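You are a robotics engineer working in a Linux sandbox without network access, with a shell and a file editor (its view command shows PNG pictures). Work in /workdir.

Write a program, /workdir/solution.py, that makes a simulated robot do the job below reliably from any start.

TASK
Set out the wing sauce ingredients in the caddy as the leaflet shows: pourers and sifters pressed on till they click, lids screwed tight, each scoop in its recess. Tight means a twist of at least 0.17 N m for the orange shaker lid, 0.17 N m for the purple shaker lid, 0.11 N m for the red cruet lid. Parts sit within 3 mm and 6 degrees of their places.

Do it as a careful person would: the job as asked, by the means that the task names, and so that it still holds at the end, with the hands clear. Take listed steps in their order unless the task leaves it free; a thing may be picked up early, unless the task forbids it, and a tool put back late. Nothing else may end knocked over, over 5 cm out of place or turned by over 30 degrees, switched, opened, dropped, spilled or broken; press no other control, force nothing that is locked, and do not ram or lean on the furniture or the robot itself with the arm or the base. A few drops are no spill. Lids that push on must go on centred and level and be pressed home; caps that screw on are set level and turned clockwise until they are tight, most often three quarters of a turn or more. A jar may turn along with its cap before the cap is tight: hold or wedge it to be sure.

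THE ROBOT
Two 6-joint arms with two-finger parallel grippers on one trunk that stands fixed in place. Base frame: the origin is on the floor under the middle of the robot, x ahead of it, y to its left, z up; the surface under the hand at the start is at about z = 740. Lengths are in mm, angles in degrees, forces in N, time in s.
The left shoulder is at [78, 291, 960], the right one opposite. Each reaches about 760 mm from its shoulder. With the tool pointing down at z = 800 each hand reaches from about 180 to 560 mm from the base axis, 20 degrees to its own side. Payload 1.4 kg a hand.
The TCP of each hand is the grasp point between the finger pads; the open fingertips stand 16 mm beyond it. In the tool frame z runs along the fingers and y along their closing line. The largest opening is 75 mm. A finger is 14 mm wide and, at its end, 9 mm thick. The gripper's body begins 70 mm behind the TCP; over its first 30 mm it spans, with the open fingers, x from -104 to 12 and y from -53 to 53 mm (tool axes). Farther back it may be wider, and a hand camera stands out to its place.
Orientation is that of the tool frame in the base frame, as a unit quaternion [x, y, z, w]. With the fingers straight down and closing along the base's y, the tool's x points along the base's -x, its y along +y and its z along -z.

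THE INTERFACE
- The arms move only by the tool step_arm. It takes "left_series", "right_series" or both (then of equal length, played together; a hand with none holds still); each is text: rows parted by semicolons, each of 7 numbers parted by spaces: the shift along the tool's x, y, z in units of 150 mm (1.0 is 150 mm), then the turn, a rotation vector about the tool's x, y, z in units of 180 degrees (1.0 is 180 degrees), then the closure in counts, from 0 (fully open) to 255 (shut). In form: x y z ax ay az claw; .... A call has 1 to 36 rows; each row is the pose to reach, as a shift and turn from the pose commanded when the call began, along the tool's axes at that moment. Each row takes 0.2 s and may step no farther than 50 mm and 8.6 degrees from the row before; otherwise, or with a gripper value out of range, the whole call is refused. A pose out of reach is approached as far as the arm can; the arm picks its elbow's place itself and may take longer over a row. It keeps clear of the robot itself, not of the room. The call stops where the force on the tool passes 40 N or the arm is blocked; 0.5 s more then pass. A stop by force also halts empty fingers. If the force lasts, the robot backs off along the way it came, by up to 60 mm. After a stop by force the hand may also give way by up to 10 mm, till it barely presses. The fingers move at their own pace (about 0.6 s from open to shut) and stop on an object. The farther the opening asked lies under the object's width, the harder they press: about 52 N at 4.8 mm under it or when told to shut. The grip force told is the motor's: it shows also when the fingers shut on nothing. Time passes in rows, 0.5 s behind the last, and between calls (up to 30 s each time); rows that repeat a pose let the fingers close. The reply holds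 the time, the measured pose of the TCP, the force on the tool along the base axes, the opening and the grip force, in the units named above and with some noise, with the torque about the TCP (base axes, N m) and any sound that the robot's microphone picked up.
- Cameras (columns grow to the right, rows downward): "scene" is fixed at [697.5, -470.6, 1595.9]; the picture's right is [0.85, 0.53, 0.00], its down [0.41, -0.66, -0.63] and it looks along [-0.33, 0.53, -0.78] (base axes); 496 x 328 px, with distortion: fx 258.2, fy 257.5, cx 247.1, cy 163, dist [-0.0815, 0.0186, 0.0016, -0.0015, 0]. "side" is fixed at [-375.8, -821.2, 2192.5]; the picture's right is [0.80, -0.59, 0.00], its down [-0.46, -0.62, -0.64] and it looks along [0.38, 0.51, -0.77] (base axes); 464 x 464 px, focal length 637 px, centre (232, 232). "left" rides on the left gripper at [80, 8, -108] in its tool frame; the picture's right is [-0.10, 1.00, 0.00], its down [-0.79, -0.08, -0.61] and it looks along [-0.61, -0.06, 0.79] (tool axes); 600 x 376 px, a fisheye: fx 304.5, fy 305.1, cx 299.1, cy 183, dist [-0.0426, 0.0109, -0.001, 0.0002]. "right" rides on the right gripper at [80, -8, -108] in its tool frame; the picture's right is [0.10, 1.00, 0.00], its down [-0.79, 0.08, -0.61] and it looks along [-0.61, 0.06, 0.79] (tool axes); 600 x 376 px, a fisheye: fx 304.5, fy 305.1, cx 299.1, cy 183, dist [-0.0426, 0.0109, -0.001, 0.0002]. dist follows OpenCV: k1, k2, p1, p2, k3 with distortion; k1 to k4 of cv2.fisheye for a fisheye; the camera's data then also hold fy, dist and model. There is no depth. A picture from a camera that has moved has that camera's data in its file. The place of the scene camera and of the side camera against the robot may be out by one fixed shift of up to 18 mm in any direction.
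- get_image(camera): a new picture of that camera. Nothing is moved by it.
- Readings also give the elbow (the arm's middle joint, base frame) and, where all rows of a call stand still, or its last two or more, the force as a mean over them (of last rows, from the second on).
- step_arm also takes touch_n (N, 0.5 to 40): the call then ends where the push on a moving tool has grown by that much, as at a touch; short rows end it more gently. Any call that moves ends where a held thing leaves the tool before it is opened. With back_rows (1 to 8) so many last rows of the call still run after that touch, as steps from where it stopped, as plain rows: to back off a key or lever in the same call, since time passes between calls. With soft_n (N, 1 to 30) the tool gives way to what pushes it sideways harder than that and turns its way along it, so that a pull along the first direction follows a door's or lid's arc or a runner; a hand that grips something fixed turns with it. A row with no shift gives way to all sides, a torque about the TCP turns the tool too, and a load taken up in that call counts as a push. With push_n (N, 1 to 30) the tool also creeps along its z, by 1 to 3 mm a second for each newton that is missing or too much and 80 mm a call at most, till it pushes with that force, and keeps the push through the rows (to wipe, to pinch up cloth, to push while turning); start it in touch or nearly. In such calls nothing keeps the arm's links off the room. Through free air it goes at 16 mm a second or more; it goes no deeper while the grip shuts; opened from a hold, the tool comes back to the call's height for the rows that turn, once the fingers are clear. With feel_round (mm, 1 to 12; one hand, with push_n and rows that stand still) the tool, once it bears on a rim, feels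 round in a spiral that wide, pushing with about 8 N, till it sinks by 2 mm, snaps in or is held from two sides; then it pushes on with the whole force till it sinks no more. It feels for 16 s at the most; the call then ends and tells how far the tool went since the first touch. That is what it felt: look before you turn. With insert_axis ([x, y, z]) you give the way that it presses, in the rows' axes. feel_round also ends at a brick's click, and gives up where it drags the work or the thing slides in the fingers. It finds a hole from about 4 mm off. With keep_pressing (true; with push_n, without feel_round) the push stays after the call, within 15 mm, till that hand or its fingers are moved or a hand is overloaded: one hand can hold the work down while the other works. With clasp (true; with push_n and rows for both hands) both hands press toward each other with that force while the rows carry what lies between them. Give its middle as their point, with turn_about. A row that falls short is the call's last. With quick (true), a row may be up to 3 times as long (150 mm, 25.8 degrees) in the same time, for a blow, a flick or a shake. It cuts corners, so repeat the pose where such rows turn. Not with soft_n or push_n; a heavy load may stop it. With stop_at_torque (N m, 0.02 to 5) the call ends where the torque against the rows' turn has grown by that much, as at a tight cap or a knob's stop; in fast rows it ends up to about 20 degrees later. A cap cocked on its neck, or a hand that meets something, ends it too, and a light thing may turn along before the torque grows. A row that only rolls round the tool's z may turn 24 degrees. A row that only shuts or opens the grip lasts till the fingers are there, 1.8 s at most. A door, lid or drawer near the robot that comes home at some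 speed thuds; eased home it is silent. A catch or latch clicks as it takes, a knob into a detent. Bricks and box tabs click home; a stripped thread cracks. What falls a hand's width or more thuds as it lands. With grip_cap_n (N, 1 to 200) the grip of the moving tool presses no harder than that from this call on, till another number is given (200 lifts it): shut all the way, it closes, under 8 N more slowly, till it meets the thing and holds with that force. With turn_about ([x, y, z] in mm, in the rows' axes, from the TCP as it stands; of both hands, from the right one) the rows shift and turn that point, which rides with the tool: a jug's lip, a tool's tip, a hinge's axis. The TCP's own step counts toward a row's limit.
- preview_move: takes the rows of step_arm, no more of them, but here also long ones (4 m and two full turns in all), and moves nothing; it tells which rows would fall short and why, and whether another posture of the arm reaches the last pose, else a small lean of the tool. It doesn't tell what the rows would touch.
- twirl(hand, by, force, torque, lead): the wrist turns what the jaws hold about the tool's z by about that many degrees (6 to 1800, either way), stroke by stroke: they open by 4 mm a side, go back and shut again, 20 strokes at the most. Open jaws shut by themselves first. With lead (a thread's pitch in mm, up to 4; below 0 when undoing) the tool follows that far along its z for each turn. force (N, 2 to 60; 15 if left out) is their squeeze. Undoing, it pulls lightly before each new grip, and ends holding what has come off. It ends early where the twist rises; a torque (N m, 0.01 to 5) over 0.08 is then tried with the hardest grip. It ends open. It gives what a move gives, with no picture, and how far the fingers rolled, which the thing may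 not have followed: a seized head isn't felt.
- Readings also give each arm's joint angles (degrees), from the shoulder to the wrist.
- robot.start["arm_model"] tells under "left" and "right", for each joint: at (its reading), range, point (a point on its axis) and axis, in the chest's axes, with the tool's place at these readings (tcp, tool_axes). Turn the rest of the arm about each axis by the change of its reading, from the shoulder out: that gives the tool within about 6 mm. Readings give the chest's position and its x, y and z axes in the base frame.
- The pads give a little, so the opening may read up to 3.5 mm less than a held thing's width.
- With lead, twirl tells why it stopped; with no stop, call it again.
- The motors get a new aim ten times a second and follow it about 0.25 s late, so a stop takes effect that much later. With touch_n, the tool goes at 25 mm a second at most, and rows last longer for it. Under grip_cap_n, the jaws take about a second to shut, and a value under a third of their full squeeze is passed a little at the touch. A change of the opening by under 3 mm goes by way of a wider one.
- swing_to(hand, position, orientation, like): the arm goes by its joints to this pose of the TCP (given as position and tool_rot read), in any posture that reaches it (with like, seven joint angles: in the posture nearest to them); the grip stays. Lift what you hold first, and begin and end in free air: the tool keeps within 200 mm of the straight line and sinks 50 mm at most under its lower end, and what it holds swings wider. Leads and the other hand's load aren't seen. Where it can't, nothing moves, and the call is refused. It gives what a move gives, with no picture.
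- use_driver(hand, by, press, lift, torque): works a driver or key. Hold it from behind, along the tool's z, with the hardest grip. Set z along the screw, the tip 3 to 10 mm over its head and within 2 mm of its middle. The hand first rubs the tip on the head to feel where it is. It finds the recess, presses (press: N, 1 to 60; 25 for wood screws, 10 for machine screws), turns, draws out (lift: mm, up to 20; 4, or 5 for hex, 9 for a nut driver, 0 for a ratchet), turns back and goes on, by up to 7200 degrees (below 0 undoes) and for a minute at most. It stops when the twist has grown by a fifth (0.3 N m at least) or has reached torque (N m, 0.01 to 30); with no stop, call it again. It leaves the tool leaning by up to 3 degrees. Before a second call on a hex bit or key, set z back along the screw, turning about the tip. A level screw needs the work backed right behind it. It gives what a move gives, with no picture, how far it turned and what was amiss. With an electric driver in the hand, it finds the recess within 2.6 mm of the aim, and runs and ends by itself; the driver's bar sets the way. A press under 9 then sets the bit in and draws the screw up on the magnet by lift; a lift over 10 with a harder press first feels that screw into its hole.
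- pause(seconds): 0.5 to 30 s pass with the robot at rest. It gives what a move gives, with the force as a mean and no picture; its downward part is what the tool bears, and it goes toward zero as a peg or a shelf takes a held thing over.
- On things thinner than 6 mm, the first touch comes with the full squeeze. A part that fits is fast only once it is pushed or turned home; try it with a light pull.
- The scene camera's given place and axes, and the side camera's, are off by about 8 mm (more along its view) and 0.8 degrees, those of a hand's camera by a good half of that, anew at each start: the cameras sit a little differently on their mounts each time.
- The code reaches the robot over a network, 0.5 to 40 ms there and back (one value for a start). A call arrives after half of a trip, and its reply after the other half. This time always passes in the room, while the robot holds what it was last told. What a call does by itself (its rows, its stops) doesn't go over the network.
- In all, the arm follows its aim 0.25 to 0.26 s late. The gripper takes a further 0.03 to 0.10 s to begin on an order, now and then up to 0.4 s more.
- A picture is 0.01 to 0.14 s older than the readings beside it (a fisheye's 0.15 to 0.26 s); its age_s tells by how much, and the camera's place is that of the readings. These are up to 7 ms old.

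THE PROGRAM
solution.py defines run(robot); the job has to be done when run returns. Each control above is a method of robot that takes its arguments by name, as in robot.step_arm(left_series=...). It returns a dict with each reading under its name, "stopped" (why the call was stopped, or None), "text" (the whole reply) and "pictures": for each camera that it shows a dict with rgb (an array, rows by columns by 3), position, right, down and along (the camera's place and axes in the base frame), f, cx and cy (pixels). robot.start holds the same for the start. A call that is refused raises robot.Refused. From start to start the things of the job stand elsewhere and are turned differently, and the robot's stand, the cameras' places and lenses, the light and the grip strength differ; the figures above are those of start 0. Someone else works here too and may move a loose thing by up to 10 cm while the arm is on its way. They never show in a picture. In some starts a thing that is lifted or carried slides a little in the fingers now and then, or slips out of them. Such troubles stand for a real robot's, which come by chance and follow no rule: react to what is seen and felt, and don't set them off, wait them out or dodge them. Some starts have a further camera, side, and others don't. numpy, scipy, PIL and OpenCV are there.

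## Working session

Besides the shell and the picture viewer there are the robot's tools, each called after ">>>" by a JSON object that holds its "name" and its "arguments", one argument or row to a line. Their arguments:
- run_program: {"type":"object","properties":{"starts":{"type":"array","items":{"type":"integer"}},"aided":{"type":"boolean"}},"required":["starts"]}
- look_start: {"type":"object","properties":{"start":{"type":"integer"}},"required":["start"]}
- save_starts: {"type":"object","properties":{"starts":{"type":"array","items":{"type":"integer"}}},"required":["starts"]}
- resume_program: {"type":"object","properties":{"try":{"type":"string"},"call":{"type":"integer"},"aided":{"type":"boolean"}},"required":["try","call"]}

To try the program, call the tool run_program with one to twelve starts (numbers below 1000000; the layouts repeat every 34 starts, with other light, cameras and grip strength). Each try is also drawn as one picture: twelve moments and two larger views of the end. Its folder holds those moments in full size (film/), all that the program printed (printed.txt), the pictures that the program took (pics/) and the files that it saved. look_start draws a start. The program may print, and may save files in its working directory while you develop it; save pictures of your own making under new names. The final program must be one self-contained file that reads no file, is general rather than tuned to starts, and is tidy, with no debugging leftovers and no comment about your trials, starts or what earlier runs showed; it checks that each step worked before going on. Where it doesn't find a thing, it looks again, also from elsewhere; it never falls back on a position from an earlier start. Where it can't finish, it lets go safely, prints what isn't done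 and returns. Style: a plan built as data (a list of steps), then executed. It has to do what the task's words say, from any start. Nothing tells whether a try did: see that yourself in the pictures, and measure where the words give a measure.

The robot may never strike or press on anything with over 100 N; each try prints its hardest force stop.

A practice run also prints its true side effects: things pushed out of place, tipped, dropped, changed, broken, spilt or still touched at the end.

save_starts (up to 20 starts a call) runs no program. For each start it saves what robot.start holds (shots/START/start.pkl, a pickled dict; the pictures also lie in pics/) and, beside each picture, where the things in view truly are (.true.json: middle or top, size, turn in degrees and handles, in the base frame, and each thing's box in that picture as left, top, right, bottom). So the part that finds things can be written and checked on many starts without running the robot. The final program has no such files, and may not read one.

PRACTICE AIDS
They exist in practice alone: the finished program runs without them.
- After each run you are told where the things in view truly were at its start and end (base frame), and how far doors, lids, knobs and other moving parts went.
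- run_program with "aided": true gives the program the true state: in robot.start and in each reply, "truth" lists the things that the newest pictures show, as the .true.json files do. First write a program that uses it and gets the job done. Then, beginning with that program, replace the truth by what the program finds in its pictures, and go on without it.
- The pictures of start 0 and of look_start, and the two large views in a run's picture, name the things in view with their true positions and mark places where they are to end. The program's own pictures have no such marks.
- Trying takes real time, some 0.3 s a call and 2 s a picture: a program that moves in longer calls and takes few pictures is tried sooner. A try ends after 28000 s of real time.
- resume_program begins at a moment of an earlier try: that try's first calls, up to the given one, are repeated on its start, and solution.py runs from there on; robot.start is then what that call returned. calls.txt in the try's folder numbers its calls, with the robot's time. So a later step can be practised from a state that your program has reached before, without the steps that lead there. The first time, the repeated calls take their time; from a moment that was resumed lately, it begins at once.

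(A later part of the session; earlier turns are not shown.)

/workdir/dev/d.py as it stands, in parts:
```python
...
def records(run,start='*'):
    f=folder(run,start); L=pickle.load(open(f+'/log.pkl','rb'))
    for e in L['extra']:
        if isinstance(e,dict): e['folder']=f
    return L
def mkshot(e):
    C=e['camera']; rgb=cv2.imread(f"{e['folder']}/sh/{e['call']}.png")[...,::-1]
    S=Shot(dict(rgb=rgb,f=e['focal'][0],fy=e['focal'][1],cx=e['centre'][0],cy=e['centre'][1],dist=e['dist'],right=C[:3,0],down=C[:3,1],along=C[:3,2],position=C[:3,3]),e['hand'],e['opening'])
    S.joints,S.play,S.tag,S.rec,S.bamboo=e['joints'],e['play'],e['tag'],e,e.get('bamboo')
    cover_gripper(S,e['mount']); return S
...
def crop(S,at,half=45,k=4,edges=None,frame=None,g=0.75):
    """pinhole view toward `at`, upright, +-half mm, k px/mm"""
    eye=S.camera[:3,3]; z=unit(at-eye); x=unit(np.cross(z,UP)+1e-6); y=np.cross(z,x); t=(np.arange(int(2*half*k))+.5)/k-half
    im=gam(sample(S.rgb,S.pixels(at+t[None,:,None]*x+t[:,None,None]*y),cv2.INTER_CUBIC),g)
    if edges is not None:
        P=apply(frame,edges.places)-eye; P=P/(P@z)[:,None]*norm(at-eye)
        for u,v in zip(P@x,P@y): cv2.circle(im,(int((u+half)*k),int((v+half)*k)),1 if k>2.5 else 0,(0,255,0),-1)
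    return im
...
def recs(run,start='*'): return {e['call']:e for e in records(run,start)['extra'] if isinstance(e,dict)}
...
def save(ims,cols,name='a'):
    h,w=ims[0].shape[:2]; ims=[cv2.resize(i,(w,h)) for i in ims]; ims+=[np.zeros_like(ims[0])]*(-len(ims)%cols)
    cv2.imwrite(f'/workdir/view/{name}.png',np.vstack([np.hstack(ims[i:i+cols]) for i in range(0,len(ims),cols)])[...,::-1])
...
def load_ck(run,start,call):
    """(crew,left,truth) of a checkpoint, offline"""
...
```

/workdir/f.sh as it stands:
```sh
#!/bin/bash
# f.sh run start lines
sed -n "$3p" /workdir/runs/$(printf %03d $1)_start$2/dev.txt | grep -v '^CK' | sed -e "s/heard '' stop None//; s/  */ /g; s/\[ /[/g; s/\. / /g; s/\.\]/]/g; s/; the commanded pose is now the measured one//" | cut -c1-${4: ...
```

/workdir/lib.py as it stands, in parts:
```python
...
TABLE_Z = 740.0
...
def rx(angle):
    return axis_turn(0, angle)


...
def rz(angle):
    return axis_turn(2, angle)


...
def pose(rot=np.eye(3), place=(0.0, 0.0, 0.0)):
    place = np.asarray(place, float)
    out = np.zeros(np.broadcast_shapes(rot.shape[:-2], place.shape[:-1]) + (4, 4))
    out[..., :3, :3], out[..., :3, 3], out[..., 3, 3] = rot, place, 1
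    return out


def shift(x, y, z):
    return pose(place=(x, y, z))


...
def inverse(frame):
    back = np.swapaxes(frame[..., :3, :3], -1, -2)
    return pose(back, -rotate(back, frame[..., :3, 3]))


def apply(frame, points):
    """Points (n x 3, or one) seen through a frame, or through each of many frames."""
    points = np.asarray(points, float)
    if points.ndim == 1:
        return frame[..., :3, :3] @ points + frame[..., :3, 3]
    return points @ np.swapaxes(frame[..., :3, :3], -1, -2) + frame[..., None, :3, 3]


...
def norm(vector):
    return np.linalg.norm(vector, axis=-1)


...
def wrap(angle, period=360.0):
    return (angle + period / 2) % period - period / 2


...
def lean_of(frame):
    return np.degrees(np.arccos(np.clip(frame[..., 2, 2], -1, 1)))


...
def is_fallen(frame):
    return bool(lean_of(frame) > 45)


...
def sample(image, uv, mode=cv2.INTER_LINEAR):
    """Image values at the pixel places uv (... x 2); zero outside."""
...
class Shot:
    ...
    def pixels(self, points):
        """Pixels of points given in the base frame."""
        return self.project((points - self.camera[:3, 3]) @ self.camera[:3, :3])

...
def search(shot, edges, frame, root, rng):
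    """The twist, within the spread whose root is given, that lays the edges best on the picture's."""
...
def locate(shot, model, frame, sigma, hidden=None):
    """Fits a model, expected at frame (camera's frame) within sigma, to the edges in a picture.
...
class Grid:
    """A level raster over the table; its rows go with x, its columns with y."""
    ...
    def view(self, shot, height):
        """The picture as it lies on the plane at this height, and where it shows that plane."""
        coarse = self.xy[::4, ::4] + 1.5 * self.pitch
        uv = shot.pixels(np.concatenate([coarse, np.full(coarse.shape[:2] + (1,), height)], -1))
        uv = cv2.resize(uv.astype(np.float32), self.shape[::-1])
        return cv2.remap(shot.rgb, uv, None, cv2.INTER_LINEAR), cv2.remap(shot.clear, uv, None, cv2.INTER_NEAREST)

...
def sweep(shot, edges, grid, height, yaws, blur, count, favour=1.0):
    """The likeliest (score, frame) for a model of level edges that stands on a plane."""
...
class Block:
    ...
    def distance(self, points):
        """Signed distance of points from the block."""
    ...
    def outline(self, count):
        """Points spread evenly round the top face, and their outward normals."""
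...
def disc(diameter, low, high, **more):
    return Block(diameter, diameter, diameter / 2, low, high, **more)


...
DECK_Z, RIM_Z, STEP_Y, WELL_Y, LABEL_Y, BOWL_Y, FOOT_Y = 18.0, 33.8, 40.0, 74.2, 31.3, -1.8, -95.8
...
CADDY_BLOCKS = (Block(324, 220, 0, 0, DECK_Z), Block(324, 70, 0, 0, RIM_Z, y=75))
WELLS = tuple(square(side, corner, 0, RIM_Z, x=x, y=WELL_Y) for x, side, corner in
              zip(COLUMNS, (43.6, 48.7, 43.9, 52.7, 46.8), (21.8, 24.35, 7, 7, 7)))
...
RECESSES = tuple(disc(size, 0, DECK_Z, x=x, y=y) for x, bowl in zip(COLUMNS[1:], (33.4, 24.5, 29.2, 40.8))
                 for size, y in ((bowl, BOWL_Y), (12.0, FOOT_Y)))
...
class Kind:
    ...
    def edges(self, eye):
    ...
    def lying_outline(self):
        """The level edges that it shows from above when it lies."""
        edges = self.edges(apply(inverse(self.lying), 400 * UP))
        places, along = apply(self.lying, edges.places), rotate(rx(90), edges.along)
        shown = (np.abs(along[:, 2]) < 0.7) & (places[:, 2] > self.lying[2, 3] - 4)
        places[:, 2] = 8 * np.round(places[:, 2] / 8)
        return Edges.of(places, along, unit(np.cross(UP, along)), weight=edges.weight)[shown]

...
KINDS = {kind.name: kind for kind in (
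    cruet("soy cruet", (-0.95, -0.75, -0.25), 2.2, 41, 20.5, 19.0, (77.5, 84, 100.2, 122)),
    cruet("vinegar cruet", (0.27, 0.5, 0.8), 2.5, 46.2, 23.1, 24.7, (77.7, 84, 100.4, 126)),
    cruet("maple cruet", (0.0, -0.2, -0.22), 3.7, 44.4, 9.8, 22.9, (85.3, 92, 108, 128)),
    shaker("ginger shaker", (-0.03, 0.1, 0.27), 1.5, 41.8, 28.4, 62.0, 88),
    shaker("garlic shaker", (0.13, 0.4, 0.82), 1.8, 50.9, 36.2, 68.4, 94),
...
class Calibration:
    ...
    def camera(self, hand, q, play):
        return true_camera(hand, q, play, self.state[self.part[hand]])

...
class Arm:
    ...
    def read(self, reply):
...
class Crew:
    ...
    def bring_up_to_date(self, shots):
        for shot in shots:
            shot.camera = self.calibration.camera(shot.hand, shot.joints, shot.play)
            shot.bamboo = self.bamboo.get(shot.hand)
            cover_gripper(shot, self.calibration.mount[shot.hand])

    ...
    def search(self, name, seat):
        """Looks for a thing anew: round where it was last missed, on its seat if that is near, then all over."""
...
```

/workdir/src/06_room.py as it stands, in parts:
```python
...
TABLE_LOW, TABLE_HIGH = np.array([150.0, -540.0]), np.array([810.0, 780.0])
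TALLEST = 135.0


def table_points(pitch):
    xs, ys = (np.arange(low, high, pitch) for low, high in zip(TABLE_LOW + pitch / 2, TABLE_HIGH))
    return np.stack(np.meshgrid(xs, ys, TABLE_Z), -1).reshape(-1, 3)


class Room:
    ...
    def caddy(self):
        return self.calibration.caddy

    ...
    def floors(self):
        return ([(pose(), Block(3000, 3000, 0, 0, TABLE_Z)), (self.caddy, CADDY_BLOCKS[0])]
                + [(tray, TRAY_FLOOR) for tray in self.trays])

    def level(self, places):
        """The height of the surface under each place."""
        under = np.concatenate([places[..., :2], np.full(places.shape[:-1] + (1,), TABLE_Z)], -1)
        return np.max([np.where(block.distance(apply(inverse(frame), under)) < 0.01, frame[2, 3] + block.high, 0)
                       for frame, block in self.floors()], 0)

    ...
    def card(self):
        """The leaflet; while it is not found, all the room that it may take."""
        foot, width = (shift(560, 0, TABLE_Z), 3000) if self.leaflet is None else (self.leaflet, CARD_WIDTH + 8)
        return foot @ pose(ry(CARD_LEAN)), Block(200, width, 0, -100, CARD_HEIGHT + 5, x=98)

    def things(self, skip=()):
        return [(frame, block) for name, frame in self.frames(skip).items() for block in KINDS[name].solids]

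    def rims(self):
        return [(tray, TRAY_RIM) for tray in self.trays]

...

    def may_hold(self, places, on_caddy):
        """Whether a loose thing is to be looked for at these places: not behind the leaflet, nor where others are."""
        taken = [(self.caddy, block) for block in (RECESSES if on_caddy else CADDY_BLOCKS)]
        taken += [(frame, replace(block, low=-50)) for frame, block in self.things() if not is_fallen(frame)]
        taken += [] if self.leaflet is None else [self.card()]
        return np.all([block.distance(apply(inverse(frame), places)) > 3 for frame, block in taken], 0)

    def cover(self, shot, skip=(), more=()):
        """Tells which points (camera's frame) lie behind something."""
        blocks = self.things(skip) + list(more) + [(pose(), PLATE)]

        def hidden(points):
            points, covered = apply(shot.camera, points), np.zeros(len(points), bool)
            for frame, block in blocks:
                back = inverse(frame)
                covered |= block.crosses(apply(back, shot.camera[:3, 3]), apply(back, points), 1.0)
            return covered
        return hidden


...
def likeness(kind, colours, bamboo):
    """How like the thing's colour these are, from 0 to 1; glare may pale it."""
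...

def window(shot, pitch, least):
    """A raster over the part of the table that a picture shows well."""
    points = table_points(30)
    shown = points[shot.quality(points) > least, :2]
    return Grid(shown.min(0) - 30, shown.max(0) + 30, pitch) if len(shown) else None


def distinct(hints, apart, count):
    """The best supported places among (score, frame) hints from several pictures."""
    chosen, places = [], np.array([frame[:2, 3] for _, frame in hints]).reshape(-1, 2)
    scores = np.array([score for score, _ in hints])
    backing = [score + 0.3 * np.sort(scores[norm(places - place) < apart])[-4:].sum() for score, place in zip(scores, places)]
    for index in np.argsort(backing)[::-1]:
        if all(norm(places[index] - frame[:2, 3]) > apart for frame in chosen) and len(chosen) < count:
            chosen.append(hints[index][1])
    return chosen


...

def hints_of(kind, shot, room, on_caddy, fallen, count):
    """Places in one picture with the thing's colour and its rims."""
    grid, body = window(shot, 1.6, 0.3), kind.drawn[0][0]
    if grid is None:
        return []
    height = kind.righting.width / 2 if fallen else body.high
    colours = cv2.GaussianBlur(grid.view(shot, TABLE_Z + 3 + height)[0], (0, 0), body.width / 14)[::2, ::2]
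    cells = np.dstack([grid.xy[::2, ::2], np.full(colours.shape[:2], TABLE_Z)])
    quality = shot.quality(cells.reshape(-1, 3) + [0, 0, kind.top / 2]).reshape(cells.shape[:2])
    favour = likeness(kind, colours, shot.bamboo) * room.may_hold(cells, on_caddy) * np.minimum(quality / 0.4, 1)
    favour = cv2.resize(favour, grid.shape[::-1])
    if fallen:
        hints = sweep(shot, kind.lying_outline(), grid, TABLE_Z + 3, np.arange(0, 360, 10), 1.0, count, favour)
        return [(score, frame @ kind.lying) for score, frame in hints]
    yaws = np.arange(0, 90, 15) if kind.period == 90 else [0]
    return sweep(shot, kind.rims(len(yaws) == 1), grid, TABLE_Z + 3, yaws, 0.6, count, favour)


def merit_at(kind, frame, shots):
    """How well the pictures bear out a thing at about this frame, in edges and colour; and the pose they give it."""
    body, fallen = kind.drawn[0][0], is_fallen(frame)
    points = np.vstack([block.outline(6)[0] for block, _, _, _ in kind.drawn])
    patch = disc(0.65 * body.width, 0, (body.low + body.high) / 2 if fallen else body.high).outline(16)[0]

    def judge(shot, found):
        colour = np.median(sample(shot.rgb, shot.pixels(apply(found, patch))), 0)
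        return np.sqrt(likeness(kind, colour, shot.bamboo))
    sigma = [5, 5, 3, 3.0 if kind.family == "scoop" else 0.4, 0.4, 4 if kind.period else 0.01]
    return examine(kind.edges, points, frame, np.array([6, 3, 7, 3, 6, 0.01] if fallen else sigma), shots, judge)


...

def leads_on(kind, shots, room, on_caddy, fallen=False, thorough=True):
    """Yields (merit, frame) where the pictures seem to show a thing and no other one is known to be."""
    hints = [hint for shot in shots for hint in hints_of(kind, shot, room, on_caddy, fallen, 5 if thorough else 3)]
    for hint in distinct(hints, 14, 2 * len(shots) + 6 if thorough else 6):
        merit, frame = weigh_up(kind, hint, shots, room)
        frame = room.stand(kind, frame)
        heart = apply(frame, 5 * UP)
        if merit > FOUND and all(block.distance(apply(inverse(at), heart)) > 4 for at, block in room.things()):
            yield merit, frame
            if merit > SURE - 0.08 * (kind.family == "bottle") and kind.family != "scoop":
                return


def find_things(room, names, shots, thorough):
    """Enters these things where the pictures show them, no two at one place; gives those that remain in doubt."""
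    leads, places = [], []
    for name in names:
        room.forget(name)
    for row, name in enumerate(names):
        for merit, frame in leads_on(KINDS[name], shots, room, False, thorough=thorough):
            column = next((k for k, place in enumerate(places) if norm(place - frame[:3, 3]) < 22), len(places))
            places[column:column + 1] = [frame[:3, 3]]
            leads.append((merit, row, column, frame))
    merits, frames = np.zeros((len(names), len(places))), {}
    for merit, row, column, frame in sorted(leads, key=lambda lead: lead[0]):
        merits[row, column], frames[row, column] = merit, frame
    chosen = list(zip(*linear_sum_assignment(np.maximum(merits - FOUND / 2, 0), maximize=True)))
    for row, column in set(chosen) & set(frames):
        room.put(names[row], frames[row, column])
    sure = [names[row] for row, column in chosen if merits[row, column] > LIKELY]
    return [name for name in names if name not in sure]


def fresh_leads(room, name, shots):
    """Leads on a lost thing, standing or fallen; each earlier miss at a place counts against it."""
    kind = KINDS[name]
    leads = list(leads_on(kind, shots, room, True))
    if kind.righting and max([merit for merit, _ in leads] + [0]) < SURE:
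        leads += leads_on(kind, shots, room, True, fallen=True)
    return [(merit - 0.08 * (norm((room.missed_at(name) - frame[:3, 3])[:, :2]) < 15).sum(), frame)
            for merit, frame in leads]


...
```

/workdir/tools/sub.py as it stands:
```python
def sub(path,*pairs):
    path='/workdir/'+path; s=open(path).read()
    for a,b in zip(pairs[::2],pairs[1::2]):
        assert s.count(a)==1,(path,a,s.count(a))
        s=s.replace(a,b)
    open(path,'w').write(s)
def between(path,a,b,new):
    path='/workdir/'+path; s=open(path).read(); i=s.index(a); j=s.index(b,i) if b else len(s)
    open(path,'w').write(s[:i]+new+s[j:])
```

```bash
cd /workdir && ./f.sh 38 64 44,75 190; ./f.sh 38 64 96,112 190
```

```text
138 take garlic left
141 caddy --
141 see garlic ok sup 0.74 seen 1.00 ch [-0.6 -6.4 1.9 -0 0 -1 ] lean 0.0 err [0.7 0.6 1.9]
145 see garlic ok sup 0.70 seen 1.00 ch [0.3 0.7 0.6 -0.1 0.1 -0 ] lean 0.1 err [0.1 0.2 2.5]
148 closed off [0.4 -0.5 1 ] opening 41.6 / 42.7 F [-0.6 -0.4 -0.1]
150 see garlic ok sup 0.72 seen 0.90 ch [-0.2 0.2 -0.1 -0.1 -0.1 -0.1] lean 0.2 err [0.6 0.4 2.1]
151 taken stance [446 571 871 -18 10] open 41.6 in hand [16.2 0 96.7] F [-0.9 -0.5 -2.4] true [-472 81 31] yaw 58 tilt 1
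152 STOP stopped in row 27 (left hand): the held thing left the tool F [-0.3 -0.1 -0.1] [424 36 923 -6 11]
152 approach off [4.2 -0.9 75.4 -0.5 -0.7 0 ] push 1.7 heard '' stop stopped in row 27 (left hand): the held thing left the tool [-6 11] true [56 76 19] yaw 0 tilt 11
garlic shaker: stopped in row 27 (left hand): the held thing left the tool
172 take garlic left
175 caddy sup 0.90 seen 0.35 surprise 1.0 d [-0.4 0.7 -0.1 0.1 0 -0 ]
175 see garlic ok sup 0.68 seen 0.93 ch [9.9 -5.9 7.2 -3.7 -9.9 -1.2] lean 10.7 err [7.5 -2.8 0.8]
175 see maple NO sup 0.47 seen 1.00 ch [0 0 0 0 0 0] lean 0.0 err [0.7 -4 7.2]
179 see garlic ok sup 0.72 seen 0.93 ch [0.9 -0.6 1.1 -0.1 -0.3 -0.2] lean 11.0 err [8.2 -3.3 2.1]
185 closed off [2.2 -0.9 2.3] opening 40.4 / 42.7 F [0.5 -0.4 1.1]
187 see garlic ok sup 0.73 seen 0.81 ch [1.1 0.3 0.3 -0.6 0.1 -0 ] lean 11.1 err [8.3 -4.1 1.8]
188 taken stance [427 51 893 -18 11] open 40.0 in hand [10 -14 97] F [-0.3 0.2 -2.4] true [54 77 53] yaw 0 tilt 11
188 approach off [-0 -1.1 45.9 -4.4 -10.2 -0.2] push -0.6 [-18 11] true [54 77 53] yaw 0 tilt 11
garlic shaker: the hold does not suit the place
189 STOP stopped in row 8 (left hand): the held thing left the tool F [-0.4 0.4 -1 ] [428 50 936 -18 11]
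191 approach off [8 0 37.9 0.6 -0.3 -0.2] push 2.2 [-17 12] true [105 65 12] yaw -6 tilt 90
248 take garlic left
252 caddy sup 0.67 seen 0.19 surprise 1.2 d [2.1 1.1 -0.2 0.2 -0.2 -0.1]
252 see garlic NO sup 0.40 seen 0.95 ch [0 0 0 0 0 0] lean 91.5 err [-4.7 53.8 31.5]
garlic shaker: it is not where it was
309 take garlic right
313 caddy sup 0.72 seen 0.56 surprise 2.6 d [-3 0.9 -1.8 -0.6 0.2 -0.1]
313 see garlic NO sup 0.47 seen 0.89 ch [0 0 0 0 0 0] lean 88.3 err [-48.8 28.9 31.5]
garlic shaker: it is not where it was
314 STEP set_in garlic shaker False 176 calls cpu 265

349 STEP set_in vinegar cruet True 35 calls cpu 17
349 take maple left
352 caddy --
352 caddy sup 0.57 seen 0.27 surprise 0.2 d [-0.6 0.3 0.1 0 -0 0.4]
352 see maple ok sup 0.75 seen 0.95 ch [0.6 -4.7 0.1 -0 -0 -1 ] lean 0.0 err [-1.3 -0.4 0.1]
356 see maple ok sup 0.79 seen 1.00 ch [0.4 0 0.2 -0.1 0 -0.2] lean 0.2 err [-1.3 -0.1 0.3]
358 closed off [0.2 -0.4 -0.7] opening 21.9 / 22.9 F [-0 0.1 0.9]
360 see maple ok sup 0.80 seen 0.81 ch [0.3 -0.1 0.1 0 -0 -0.1] lean 0.3 err [-0.8 0 0.8]
361 taken stance [510 132 903 -12 20] open 21.9 in hand [39.9 -0.2 120.3] F [-0.6 0.4 -3.4] true [-35 161 35] yaw -1 tilt 0
362 approach off [12.1 3.2 75.7 -0.4 -2.4 0.1] push 4.9 [10 22] true [126 83 86] yaw -1 tilt 2
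maple cruet: the hand met something
366 caddy sup 0.57 seen 0.29 surprise 0.8 d [-0.3 -0.4 -0.1 -0 0 -0 ]
366 see maple ok sup 0.73 seen 0.82 ch [0.1 -0 -0 -0 -0 -0.1] lean 0.1 err [-1.6 0.1 1.4]
369 caddy sup 0.56 seen 0.29 surprise 0.2 d [0 -0 -0 0 -0 -0]
369 see maple ok sup 0.80 seen 0.83 ch [0 -0 -0 -0 -0 -0] lean 0.3 err [-1.1 -0 0.5]
369 approach off [1 -1.2 12.2 -0.1 0.1 -0.2] push 0.9 [-12 20] true [-34 161 12] yaw -1 tilt 0
```

```bash
cd /workdir && ./py <<'E'
import re
n=0
for f in sorted(glob.glob('/workdir/runs/03[0-9]_start*')):
    try: lines=open(f+'/dev.txt').read().splitlines()
    except: continue
    run=int(f.split('/')[-1][:3]); st=f.split('start')[-1]; L=None; out=[]
    for l in lines:
        if 'STOP' in l and 'left the tool' in l:
            L=L or records(run,st); c=int(l.split()[0]); H=[e for e in L['extra'] if isinstance(e,tuple) and e[0]=='held' and e[1]<=c]
            if not H: continue
            e=H[-1]; rows=len(str(L['log'][c-1][1]).split(';')); F=e[3]@e[4]; k=sum(1 for h in H if h[2]==e[2] and h[1]>c-12)
            out.append(f"  {c} {e[2][:8]} row {re.search(r'row (\d+)',l)[1]}/{rows} move#{k} at {F[:3,3].round()} -> {e[5] and (e[5]['centre'],e[5]['tilt'])}")
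        m=re.match(r'(\d+)\s+see (\S+) ok .* ch \[(.*?)\] lean',l)
        if m:
            ch=np.array(m[3].split(),float)
            if abs(ch[3:5]).max()>4: out.append(f'  {m[1]} slide {m[2]} {ch}')
    print(run,st,'moved' if any('not where' in l or 'no longer' in l for l in lines) else '',*out,sep='\n' if out else ' ') if out else None; n+=1
print(n)
E
```

```text
32
35

  122 ginger s row 14/1 move#11 at [430. 261. 785.] -> ([432.0, 248.0, 788.0], 0)
  185 garlic s row 11/1 move#2 at [485. 207. 863.] -> ([491.0, 255.0, 769.0], 90)
  751 yellow s row 11/1 move#2 at [ 651. -136.  864.] -> ([608.0, -250.0, 760.0], 50)
32
37
moved
  172 slide hts [-0.2  0.4  5.3  9.9 -0.   0.3]
  393 garlic s row 8/1 move#2 at [497. 396. 815.] -> ([530.0, 532.0, 787.0], 0)
32
43
moved
  669 slide red [-0.3 -3.1 -1.8 -5.6  0.   0. ]
33
35
moved
  85 ginger s row 10/1 move#2 at [528. 102. 802.] -> ([458.0, 253.0, 765.0], 90)
  238 garlic s row 7/1 move#1 at [478. 505. 784.] -> ([479.0, 490.0, 787.0], 0)
  337 maple cr row 7/1 move#1 at [574. 280. 800.] -> ([553.0, 268.0, 808.0], 0)
  427 soy crue row 7/1 move#1 at [746. 336. 801.] -> ([735.0, 317.0, 801.0], 0)
33
43
moved
  964 tablespo row 12/1 move#2 at [492. 161. 881.] -> ([413.0, 12.0, 754.0], 0)
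34
38
moved
  832 slide hTB [ 0.1  2.5  3.7  5.  -0.1 -0.1]
34
48

  805 slide ts [  0.7  12.8 -10.7  -6.4  -2.2   0.1]
34
49

  155 soy crue row 7/1 move#1 at [492. 591. 783.] -> ([494.0, 585.0, 801.0], 0)
37
52
moved
  218 vinegar  row 7/1 move#1 at [476. 403. 784.] -> ([462.0, 402.0, 807.0], 0)
  1020 slide hts [-0.5  7.7 13.7  8.9 -2.6 -0.4]
  1091 slide hts [ 1.   2.1 10.2  4.4  1.9  0.4]
37
54
moved
  490 slide orange [ 0.6 -0.5  0.4 -5.3 -1.9  0. ]
  1090 slide hTB [ 0.4 -3.7 -7.  -6.4 -0.1 -0.3]
38
61

  864 slide hTB [-0.  -1.1 -2.8 -4.9 -0.  -0.1]
38
64
moved
  152 garlic s row 27/1 move#2 at [426.  35. 825.] -> ([426.0, 54.0, 806.0], 11)
  175 slide garlic [ 9.9 -5.9  7.2 -3.7 -9.9 -1.2]
  189 garlic s row 8/1 move#2 at [423.  35. 838.] -> ([415.0, 5.0, 799.0], 90)
38
81
moved
  151 soy crue row 7/1 move#1 at [528. 346. 785.] -> ([523.0, 337.0, 805.0], 0)
  1021 slide TB [ -0.   -4.4 -13.7 -11.9   0.    0.1]
38
88
moved
  235 maple cr row 7/1 move#1 at [383. 443. 787.] -> ([355.0, 432.0, 808.0], 0)
  916 slide hts [ -0.1  -5.5 -24.3 -16.2  -0.   -0. ]
  919 slide hts [-0.1 -2.7 -8.8 -5.3 -0.   0.1]
46
```

```bash
cd /workdir && f=runs/038_start81/dev.txt; n=$(grep -n "maple cruet: it does not" $f | cut -d: -f1); ./f.sh 38 81 $((n-60)),$((n-38)) 170; echo ...; ./f.sh 38 81 $((n-3)),$((n+3)) 170;  n=$(grep -n "tablespoon scoop: it does not" $f | cut -d: -f1); ./f.sh 38 81 $((n-28)),$((n-8)) 170
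```

```text
250 caddy --
250 see maple ok sup 0.69 seen 0.83 ch [-0.1 -0.1 0 -0 -0 -0.2] lean 0.7 err [1.1 -0 -0.5]
253 caddy sup 0.90 seen 0.09 surprise 1.1 d [-0.4 0.8 0.1 0.1 0 0.1]
253 see maple ok sup 0.73 seen 0.83 ch [0.1 0.1 -0 -0 -0 -0 ] lean 0.3 err [0.4 0.4 0.4]
253 approach off [1.2 -0.3 36.4 -0.3 -0.1 0.2] push 0.4 [-12 20] true [129 75 46] yaw 0 tilt 0
259 descend off [2.5 -1.5 22.9 -0.3 -0.4 -0 ] push 0.2 true [130 75 33] yaw 0 tilt 1
259 STIR (4.5, 7, 1.0)
261 tap off [1.7 -2.3 24.3 -0.4 -0.1 -0.3] push 0.6 true [131 74 34] yaw 6 tilt 0
263 descend off [1.7 -2.5 24.3 -0.4 -0.2 0.1] push 0.8 true [131 73 34] yaw 7 tilt 0
264 tap off [0.4 -1.3 23.4 -0.1 0.1 -0 ] push 0.7 true [132 73 33] yaw 0 tilt 0
266 descend off [1.2 -1.4 24.5 -0.3 -0.1 0 ] push 0.1 true [133 73 34] yaw 0 tilt 0
267 tap off [0.8 -2.2 23 -0.4 0 -0.1] push 1.0 true [129 75 33] yaw -5 tilt 0
268 tap off [2.3 -1.8 23.9 -0.5 -0.2 -0.3] push 1.0 true [131 73 34] yaw 0 tilt 0
269 tap off [4 -2.7 29.9 -0.6 -0.7 -0.2] push 1.1 true [133 77 40] yaw 2 tilt 1
270 tap off [0.6 -2.9 23.7 -0.3 -0 0.1] push 1.1 true [130 73 34] yaw -1 tilt 0
271 tap off [2.5 -2.9 24.7 -0.3 -0.5 -0.1] push 1.6 true [134 73 34] yaw -1 tilt 1
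272 tap off [1.3 -2.4 23.5 -0.2 0 -0.3] push 1.1 true [131 77 33] yaw 3 tilt 0
273 tap off [1.9 -1.5 23.4 -0.3 -0 0.1] push 1.1 true [130 72 33] yaw 0 tilt 0
273 STIR (4.5, 7, 1.0)
275 tap off [1.8 -2 24.4 -0.4 -0.2 0.1] push 0.9 true [127 76 34] yaw 0 tilt 0
277 descend off [2 -1.7 22.4 -0.3 -0.3 -0 ] push 0.6 true [127 76 33] yaw 0 tilt 1
278 tap off [1.1 -2.8 24.9 -0.3 -0.2 0 ] push 1.0 true [134 71 35] yaw 7 tilt 0
280 descend off [1.6 -3.3 24.8 -0.5 -0.2 -0.1] push 0.4 true [134 71 35] yaw 7 tilt 0

...
321 STIR (4.5, 7, 1.0)
323 tap off [1.2 -1.6 23.8 -0.4 -0.2 -0 ] push 0.4 true [135 71 34] yaw 0 tilt 0
325 descend off [2.4 -2.2 23.7 -0.5 -0.4 -0 ] push 2.1 true [136 72 34] yaw 0 tilt 0
maple cruet: it does not go in
329 caddy sup 0.68 seen 0.13 surprise 0.6 d [0.5 -0.8 -0.1 -0.1 -0 -0 ]
329 see maple ok sup 0.80 seen 0.82 ch [0.3 -0.1 0.2 0 -0 -0.1] lean 1.3 err [1 2.3 -0.3]
332 caddy sup 0.78 seen 0.20 surprise 0.7 d [-0.2 0.1 0 0 -0 0 ]

998 take TB right
1002 caddy sup 0.61 seen 0.55 surprise 1.2 d [0.5 0.5 -0.3 -0 -0 -0.1]
1002 see TB ok sup 0.68 seen 0.76 ch [0.5 0.6 0.4 -0 0 -0.4] lean 0.0 err [1 1.5 -0.1]
1007 see TB ok sup 0.69 seen 0.70 ch [-0.1 -0.5 0.4 -0.1 -0 -0.3] lean 0.1 err [0.9 1.1 0.3]
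1012 closed off [-1.1 0.3 0.3] opening 11.7 / 13.0 F [0.4 0.3 0.9]
1014 see TB ok sup 0.76 seen 0.33 ch [0 0 0.1 -0.1 -0 0.1] lean 0.2 err [1.4 0.5 0.3]
1015 taken stance [332 -227 803 -15 10] open 11.7 in hand [-50.7 0.1 33.4] F [-0.1 0.3 -0.4] true [343.7 -22.5 28.5] yaw -1 tilt 19
1018 caddy sup 0.76 seen 0.53 surprise 0.9 d [0.3 0.2 -0.1 0 -0 0 ]
1018 see TB ok sup 0.51 seen 0.32 ch [-0.1 0.1 0.1 -0.1 -0 -0 ] lean 0.1 err [-0.8 3.2 10.5]
1021 caddy sup 0.75 seen 0.47 surprise 2.1 d [-0.9 -1 0.1 -0 0 0.1]
1021 see TB ok sup 0.70 seen 0.37 ch [-0 -4.4 -13.7 -11.9 0 0.1] lean 12.3 err [0.4 -1.4 -4.4]
1021 approach off [0.3 -8.1 8.1 -12.3 0.1 0.2] push 1.9 [-44 10] true [129 -8.5 25.5] yaw 0 tilt 14
1027 descend off [-0.6 0.2 3.9 -0 0.2 -0 ] push 3.1 true [130 -2.5 13.5] yaw 0 tilt 1
1027 STIR (4.5, 0, 1.0)
1029 tap off [-0.3 0.3 4 0.2 0.3 -0.1] push 3.3 true [130 -1.5 13.5] yaw 0 tilt 1
1030 tap off [-1.2 1.9 4 0.3 0.4 0.1] push 2.8 true [130 -1.5 13.5] yaw 0 tilt 1
1031 tap off [-2.1 -0.4 3.6 -0 0.6 0.1] push 3.9 true [130 -1.5 13.5] yaw 0 tilt 1
1032 tap off [-0.7 0.8 3.7 0.2 0.5 0.2] push 3.1 true [128 -1.5 13.5] yaw 0 tilt 1
1033 tap off [-2.2 1.7 4.1 0.3 0.4 0 ] push 2.5 true [130 -1.5 13.5] yaw 0 tilt 1
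1034 tap off [-0.7 -1.1 3.2 -0.2 0.2 0.2] push 3.5 true [130 -1.5 13.5] yaw 0 tilt 0
1035 tap off [0.4 1 3.8 0.3 0.4 0.1] push 2.5 true [130 -3.5 13.5] yaw 0 tilt 1
```

```bash
cd /workdir && f=runs/038_start86/dev.txt; n=$(grep -n "white sifter: it does not" $f | cut -d: -f1); ./f.sh 38 86 $((n-62)),$((n-30)) 150; f=runs/038_start100/dev.txt; n=$(grep -n "met something" $f | head -1| cut -d: -f1); ./f.sh 38 100 $((n-8)),$((n+16)) 400
```

```text
350 see ginger ok sup 0.78 seen 0.79 ch [0.2 -0.4 0 0 0 0 ] lean 0.0 err [-0.1 0.4 0 ]
353 caddy sup 0.79 seen 0.46 surprise 1.0 d [-0.2 0.1 -0 -0 0 0 ]
353 see yellow ok sup 0.88 seen 0.67 ch [-0.1 -0 -0 -0 -0 -0 ] lean 0.2 err [-0.6 -0.2 0.3]
353 see ginger ok sup 0.77 seen 0.52 ch [-0 0 0 -0 -0 0] lean 0.0 err [-0.1 0.4 0 ]
353 approach off [0.6 -0.4 18 -0.1 -0.2 -0 ] push 0.2 heard 'snap' stop None [-47 20] true [-2 75 109] yaw -138 tilt 0
358 descend off [0.7 0.1 0.8 0 0.1 0.1] push 3.7 true [-2 75 92] yaw -138 tilt 0
363 press off [0.5 0.3 0.1 0.1 -0.1 0.1] push 0.3 heard 'snap' stop None true [-3 74 91] yaw -137 tilt 0
365 let_go off [-0.8 0.7 -1.6 0.2 0 0.1] push 0.3 heard 'snap' stop None true [-3 74 91] yaw -137 tilt 0
368 caddy sup 0.84 seen 0.42 surprise 1.0 d [0.2 -0.4 0.1 -0.1 -0 -0 ]
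368 see yellow ok sup 0.83 seen 0.95 ch [0.2 -0.2 0.2 -0 -0 -0 ] lean 0.0 err [0.1 0.6 0.5]
368 check_seat yellow 0.4
368 left True true [-3 74 91] yaw -137 tilt 0 seat [-3.1 74.4 91.3]
368 STEP press_on yellow sifter True 37 calls cpu 11
368 take white right
372 caddy sup 0.83 seen 0.24 surprise 1.3 d [0.5 0.3 -0.5 0 -0 -0.1]
372 see white ok sup 0.73 seen 1.00 ch [1.1 -0.5 1.5 0 -0 0 ] lean 0.1 err [0.7 -0.7 1.5]
376 see white ok sup 0.73 seen 1.00 ch [-0.2 -0.8 0.8 0 -0 -0 ] lean 0.1 err [1.5 -1 2.2]
377 !! MOVED white [5 1 0] to [534.0, -87.0, 749.0] yaw -77.0 -88.0 tilt 0 1
378 closed off [-0.5 0.2 -0.4] opening 40.0 / 42.6 F [-0.1 0 0.4]
380 see white ok sup 0.59 seen 0.67 ch [0.8 0.2 1.6 -0.1 0.2 0 ] lean 0.1 err [2.4 -5.1 4.1]
381 taken stance [528 -93 797 -4 31] open 40.0 in hand [3.9 -0.1 17.4] F [0 -0.1 -0.4] true [248 133 36] yaw 2 tilt 1
384 caddy sup 0.85 seen 0.44 surprise 1.2 d [0.2 0 -0.1 -0 -0.1 0 ]
384 see white ok sup 0.60 seen 0.70 ch [0.1 0.4 0.2 -0 -0 -0 ] lean 0.5 err [5 -2.2 3.7]
384 see garlic ok sup 0.72 seen 0.72 ch [-0 0.2 0 -0 0 -0 ] lean 0.0 err [0.2 -0.4 0 ]
387 caddy sup 0.85 seen 0.46 surprise 1.2 d [-0.3 -0.6 0.1 -0 -0 0.1]
387 see white ok sup 0.60 seen 0.60 ch [-0.1 0.2 -0.1 0 0 -0 ] lean 0.1 err [6.1 -2.4 4.3]
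387 see garlic ok sup 0.75 seen 0.35 ch [-0 0.1 0 -0 0 -0.2] lean 0.0 err [0.2 -0.2 0 ]
387 approach off [-0.1 0.2 17 -0 -0.1 0 ] push 0.7 [32 32] true [57 77 110] yaw 57 tilt 1
390 descend off [1.5 0.1 9.6 0 -0.6 0.1] push 3.2 true [56 77 104] yaw 57 tilt 1
390 STIR (4.5, 0, 1.0)
392 tap off [1.4 0.3 9.9 0.2 -0.5 -0.1] push 3.1 true [58 77 104] yaw 57 tilt 1
393 tap off [2.2 0.6 10 0.1 -0.7 -0 ] push 3.9 true [57 79 104] yaw 57 tilt 1

897 !! MOVED white [3 -2 1] to [625.0, 104.0, 843.0] yaw -33.0 -34.0 tilt 0 2
897 !! MOVED purple [3 -2 1] to [625.0, 104.0, 842.0] yaw 65.0 64.0 tilt 0 2
900 !! MOVED white [-4 2 -1] to [622.0, 105.0, 843.0] yaw -33.0 -34.0 tilt 3 1
900 !! MOVED purple [-4 2 -1] to [622.0, 105.0, 841.0] yaw 64.0 64.0 tilt 3 1
917 !! MOVED garlic [3 -1 2] to [626.0, 105.0, 799.0] yaw 6.0 8.0 tilt 0 7
917 !! MOVED white [8 -1 2] to [631.0, 105.0, 844.0] yaw -35.0 -33.0 tilt 0 7
917 !! MOVED purple [8 -1 2] to [631.0, 105.0, 843.0] yaw 63.0 65.0 tilt 0 7
918 twists 29:0.07 17:0.04 11:-0.02 28:0.05 16:0.01 10:0.06 28:0.01 16:0.03 10:0.04 28:0.06 16:0.04 10:0.02 29:0.03 17:0.03 10:0.02 29:0.02 17:0.06 11:0.04 29:0.04 17:0.06 11:0.09 28:0.04 17:0.05 11:0.06 29:0.12 25:0.03 22:0.03 11:0.03 29:0.09 26:0.05 23:0.08 11:0.06 29:0.03 17:0.04 11:0.04 29:0.06 17:0.08 11:0.03 29:0.07 17:0.06 11:0.04 true [-3.8 73.2 86 ] yaw -5 tilt 1
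orange shaker lid: the hand met something
918 !! MOVED garlic [-5 0 -2] to [621.0, 105.0, 797.0] yaw 8.0 8.0 tilt 7 0
918 !! MOVED white [-10 0 -2] to [621.0, 105.0, 842.0] yaw -33.0 -33.0 tilt 7 0
918 !! MOVED purple [-10 0 -2] to [621.0, 105.0, 841.0] yaw 65.0 65.0 tilt 7 0
922 caddy sup 0.88 seen 0.14 surprise 0.8 d [0.3 -0.3 -0.3 -0 -0 -0 ]
922 see orange ok sup 0.85 seen 1.00 ch [-1 -0.8 -2.8 0 -0.1 0 ] lean 0.1 err [0.5 -0.5 0.2]
927 see orange ok sup 0.60 seen 1.00 ch [-0.3 -0.3 0.4 0 0 0 ] lean 0.1 err [0.7 -0.9 0.7]
929 closed off [-0.3 -0.4 -0.7] opening 40.9 / 42.3 F [0.5 -0.5 0.6]
942 !! MOVED garlic [5 0 2] to [626.0, 105.0, 799.0] yaw 8.0 8.0 tilt 0 7
942 !! MOVED white [10 1 2] to [631.0, 106.0, 844.0] yaw -33.0 -33.0 tilt 0 7
942 !! MOVED purple [10 1 2] to [631.0, 106.0, 843.0] yaw 65.0 65.0 tilt 0 7
943 twists 28:0.05 17:0.03 11:0.06 29:0.03 17:0.10 14:0.16 11:0.17 true [-4 72.3 85 ] yaw -62 tilt 1
orange shaker lid: the hand met something
943 !! MOVED garlic [-4 0 -2] to [622.0, 105.0, 797.0] yaw 8.0 8.0 tilt 7 0
943 !! MOVED white [-9 -1 -2] to [622.0, 105.0, 842.0] yaw -33.0 -33.0 tilt 7 0
943 !! MOVED purple [-9 -1 -2] to [622.0, 105.0, 841.0] yaw 65.0 64.0 tilt 7 0
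```

```bash
cd /workdir && cp -r src dev/old/src_038 && PYTHONPATH=$PYTHONPATH:/workdir/tools python3 - <<'E'
from sub import sub,between
sub('src/06_room.py',
'''                       for frame, block in self.floors()], 0)''','''                       for frame, block in self.floors() + [(self.caddy, CADDY_BLOCKS[1])]], 0)''',
'''TALLEST = 135.0
''','''TALLEST = 135.0
LEVELS = TABLE_Z + np.array([3.0, DECK_Z, RIM_Z])
''')
between('src/06_room.py','    def may_hold(','    def cover(','''    def may_hold(self, places, fallen):
        """Whether a loose thing may lie at these places: on a surface that high, in no hole and in no other thing."""
        taken = [(self.caddy, block) for block in (() if fallen else RECESSES + WELLS)]
        taken += [(frame, replace(block, low=-50)) for frame, block in self.things() if not is_fallen(frame)]
        taken += [] if self.leaflet is None else [self.card()]
        return np.all([np.abs(self.level(places) - places[..., 2]) < 6]
                      + [block.distance(apply(inverse(frame), places)) > 2 for frame, block in taken], 0)

''')
between('src/06_room.py','def window(','def distinct(','')
between('src/06_room.py','def hints_of(','def merit_at(','''def hints_of(kind, shot, room, level, fallen, count):
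    """Places at one level in one picture with the thing's colour and its rims."""
    points, body = table_points(30), kind.drawn[0][0]
    points[:, 2] = level
    shown = points[(shot.quality(points) > 0.3) & room.may_hold(points, True), :2]
    if not len(shown):
        return []
    grid = Grid(shown.min(0) - 60, shown.max(0) + 60, 1.6)
    height = kind.righting.width / 2 if fallen else body.high
    colours = cv2.GaussianBlur(grid.view(shot, level + height)[0], (0, 0), body.width / 14)[::2, ::2]
    cells = np.dstack([grid.xy[::2, ::2], np.full(colours.shape[:2], level)])
    quality = shot.quality(cells.reshape(-1, 3) + [0, 0, height / 2]).reshape(cells.shape[:2])
    favour = likeness(kind, colours, shot.bamboo) * room.may_hold(cells, fallen) * np.minimum(quality / 0.4, 1)
    favour = cv2.resize(favour, grid.shape[::-1])
    if fallen:
        hints = sweep(shot, kind.lying_outline(), grid, level, np.arange(0, 360, 10), 1.0, count, favour)
        return [(score, frame @ kind.lying) for score, frame in hints]
    yaws = np.arange(0, 90, 15) if kind.period == 90 else [0]
    return sweep(shot, kind.rims(len(yaws) == 1), grid, level, yaws, 0.6, count, favour)


''')
sub('src/06_room.py',
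'def leads_on(kind, shots, room, on_caddy, fallen=False, thorough=True):','def leads_on(kind, shots, room, levels, fallen=False, thorough=True):',
'''    hints = [hint for shot in shots for hint in hints_of(kind, shot, room, on_caddy, fallen, 5 if thorough else 3)]
    for hint in distinct(hints, 14, 2 * len(shots) + 6 if thorough else 6):''',
'''    hints = [hint for shot in shots for level in levels
             for hint in hints_of(kind, shot, room, level, fallen, 5 if thorough else 3)]
    for hint in distinct(hints, 14, 2 * len(shots) + 8 if thorough else 6):''',
'shots, room, False, thorough=thorough)','shots, room, LEVELS[:1], thorough=thorough)',
'leads_on(kind, shots, room, True))','leads_on(kind, shots, room, LEVELS))',
'leads_on(kind, shots, room, True, fallen=True)','leads_on(kind, shots, room, LEVELS, fallen=True)',
'shown.min(0) - 60, shown.max(0) + 60','shown.min(0) - 40, shown.max(0) + 40',
'[0, 0, height / 2]','[0, 0, kind.top / 2]')
E
./py <<'E'
R=recs(38,64); print([(c,e['tag'][:6]) for c,e in R.items() if 189<c<320 or 488<c<545])
crew,left,truth=load_ck(38,64,314); room=crew.room; print(truth['garlic shaker'], room.caddy[:3,3])
def shots(a,b):
    S=[mkshot(e) for c,e in R.items() if a<c<b]; crew.bring_up_to_date(S); return S
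for a,b in ((192,204),(204,215),(215,232)):
    S=shots(a,b); t=time.time(); print(len(S),[(round(float(m),2),F[:3,3].round(),round(float(lean_of(F)))) for m,F in fresh_leads(room,'garlic shaker',S)],time.time()-t)
S=shots(192,215); save([crop(s,np.array([415,5,795.]),110,1.8) for s in S],4)
E
```

```text
[(196, 'garlic'), (199, 'garlic'), (202, 'garlic'), (205, 'garlic'), (208, 'garlic'), (211, 'garlic'), (214, 'garlic'), (217, 'garlic'), (220, 'garlic'), (223, 'garlic'), (226, 'garlic'), (229, 'garlic'), (233, 'garlic'), (236, 'garlic'), (239, 'garlic'), (242, 'garlic'), (245, 'garlic'), (248, 'garlic'), (252, 'garlic'), (257, 'garlic'), (260, 'garlic'), (263, 'garlic'), (266, 'garlic'), (269, 'garlic'), (272, 'garlic'), (275, 'garlic'), (278, 'garlic'), (281, 'garlic'), (284, 'garlic'), (287, 'garlic'), (290, 'garlic'), (294, 'garlic'), (297, 'garlic'), (300, 'garlic'), (303, 'garlic'), (306, 'garlic'), (309, 'garlic'), (313, 'garlic'), (318, 'vinega'), (491, 'garlic'), (494, 'garlic'), (497, 'garlic'), (500, 'garlic'), (503, 'garlic'), (506, 'garlic'), (509, 'garlic'), (512, 'garlic'), (515, 'garlic'), (518, 'garlic'), (521, 'garlic'), (524, 'garlic'), (528, 'garlic'), (531, 'garlic'), (534, 'garlic'), (537, 'garlic'), (540, 'garlic'), (543, 'garlic')]
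{'name': 'garlic shaker', 'centre': [415.0, 5.0, 799.0], 'size': [51.0, 51.0, 94.0], 'yaw': -96.0, 'tilt': 90, 'foot_top_z': [774.0, 825.0]} [349.76 102.28 740.  ]
3 [(0.37, array([438.,  34., 799.]), 89)] 15.28884243965149
4 [] 20.24018168449402
5 [] 18.746769189834595
```

View /workdir/view/a.png

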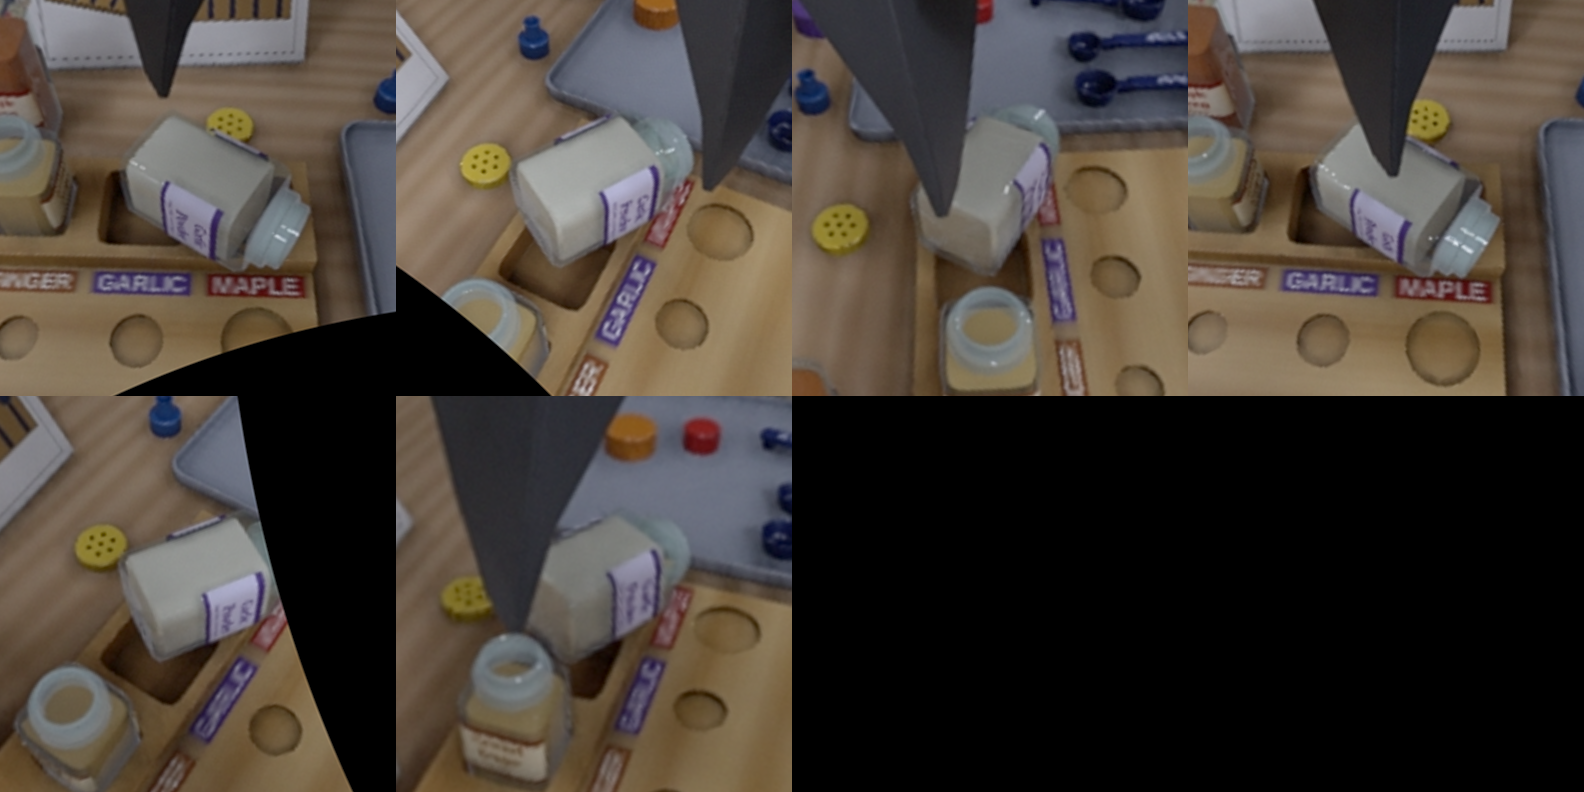

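```bash
cd /workdir && cat > /tmp/s3.py <<'E'
R=recs(38,64); crew,left,truth=load_ck(38,64,314); room=crew.room; K=KINDS['garlic shaker']
def shots(a,b):
    S=[mkshot(e) for c,e in R.items() if a<c<b]; crew.bring_up_to_date(S); return S
S=shots(192,215)
c=truth['bamboo caddy']; G=room.caddy@inverse(pose(rz(c['yaw']),[*c['centre'][:2],740])); mid=apply(G,[415,5,799.2])
best=[]
for yaw in range(0,360,10):
    F=pose(rz(yaw)@rx(90),mid)@shift(0,0,-47); 
    if abs(wrap(yaw+40,180))<31: m,F2=merit_at(K,F,S); best.append((m,yaw,F2))
best.sort(key=lambda b:-b[0]); print([(round(float(b[0]),2),b[1]) for b in best]); F=best[0][2]
ims=[]
for s in S:
    fit=locate(s,K.edges,inverse(s.camera)@F,np.array([2,2,2,1,1,.01])); H=hints_of(K,s,room,LEVELS[2],True,5)
    body=K.drawn[0][0]; patch=disc(0.65*body.width,0,(body.low+body.high)/2).outline(16)[0]; col=np.median(sample(s.rgb,s.pixels(apply(F,patch))),0)
    print('q %.2f sup %.2f seen %.2f like %.2f'%(s.quality(mid[None])[0],fit.support,fit.seen,likeness(K,col,s.bamboo)),np.log((col+8)/(s.bamboo+8)),[(round(float(h),2),int(norm((f-F)[:2,3])),int(np.degrees(np.arccos(np.clip(f[:3,2]@F[:3,2],-1,1))))) for h,f in H[:3]])
    Fs=s.camera@fit.frame; ims.append(crop(s,mid,70,2.8,K.edges(apply(inverse(Fs),s.camera[:3,3])),Fs))
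save(ims[:4],4)
E
./py < /tmp/s3.py
```

```text
[(0.54, 340), (0.54, 320), (0.54, 330), (0.54, 310), (0.39, 300), (0.38, 140), (0.36, 130), (0.35, 170), (0.34, 290), (0.34, 350), (0.34, 150), (0.34, 160), (0.32, 120), (0.3, 110)]
q 0.94 sup 0.57 seen 1.00 like 0.94 [-0.04  0.2   0.61] [(0.39, 5, 5), (0.22, 80, 55), (0.21, 197, 165)]
q 0.85 sup 0.49 seen 1.00 like 0.98 [0.24 0.49 0.9 ] [(0.3, 19, 44), (0.28, 41, 95), (0.19, 100, 114)]
q 0.67 sup 0.40 seen 0.93 like 0.92 [-0.08  0.16  0.56] [(0.31, 12, 145), (0.24, 78, 175), (0.16, 29, 145)]
q 0.00 sup 0.58 seen 0.97 like 0.94 [-0.04  0.21  0.61] [(0.26, 80, 155), (0.22, 22, 24), (0.2, 108, 134)]
q 0.75 sup 0.49 seen 0.43 like 1.00 [0.12 0.37 0.79] [(0.3, 18, 44), (0.26, 147, 145), (0.26, 34, 95)]
q 0.43 sup 0.52 seen 0.96 like 0.87 [-0.15  0.07  0.49] [(0.17, 188, 104), (0.16, 216, 55), (0.15, 161, 124)]
q 0.00 sup 0.00 seen 0.00 like 0.08 [-2.67 -2.44 -2.01] []
```

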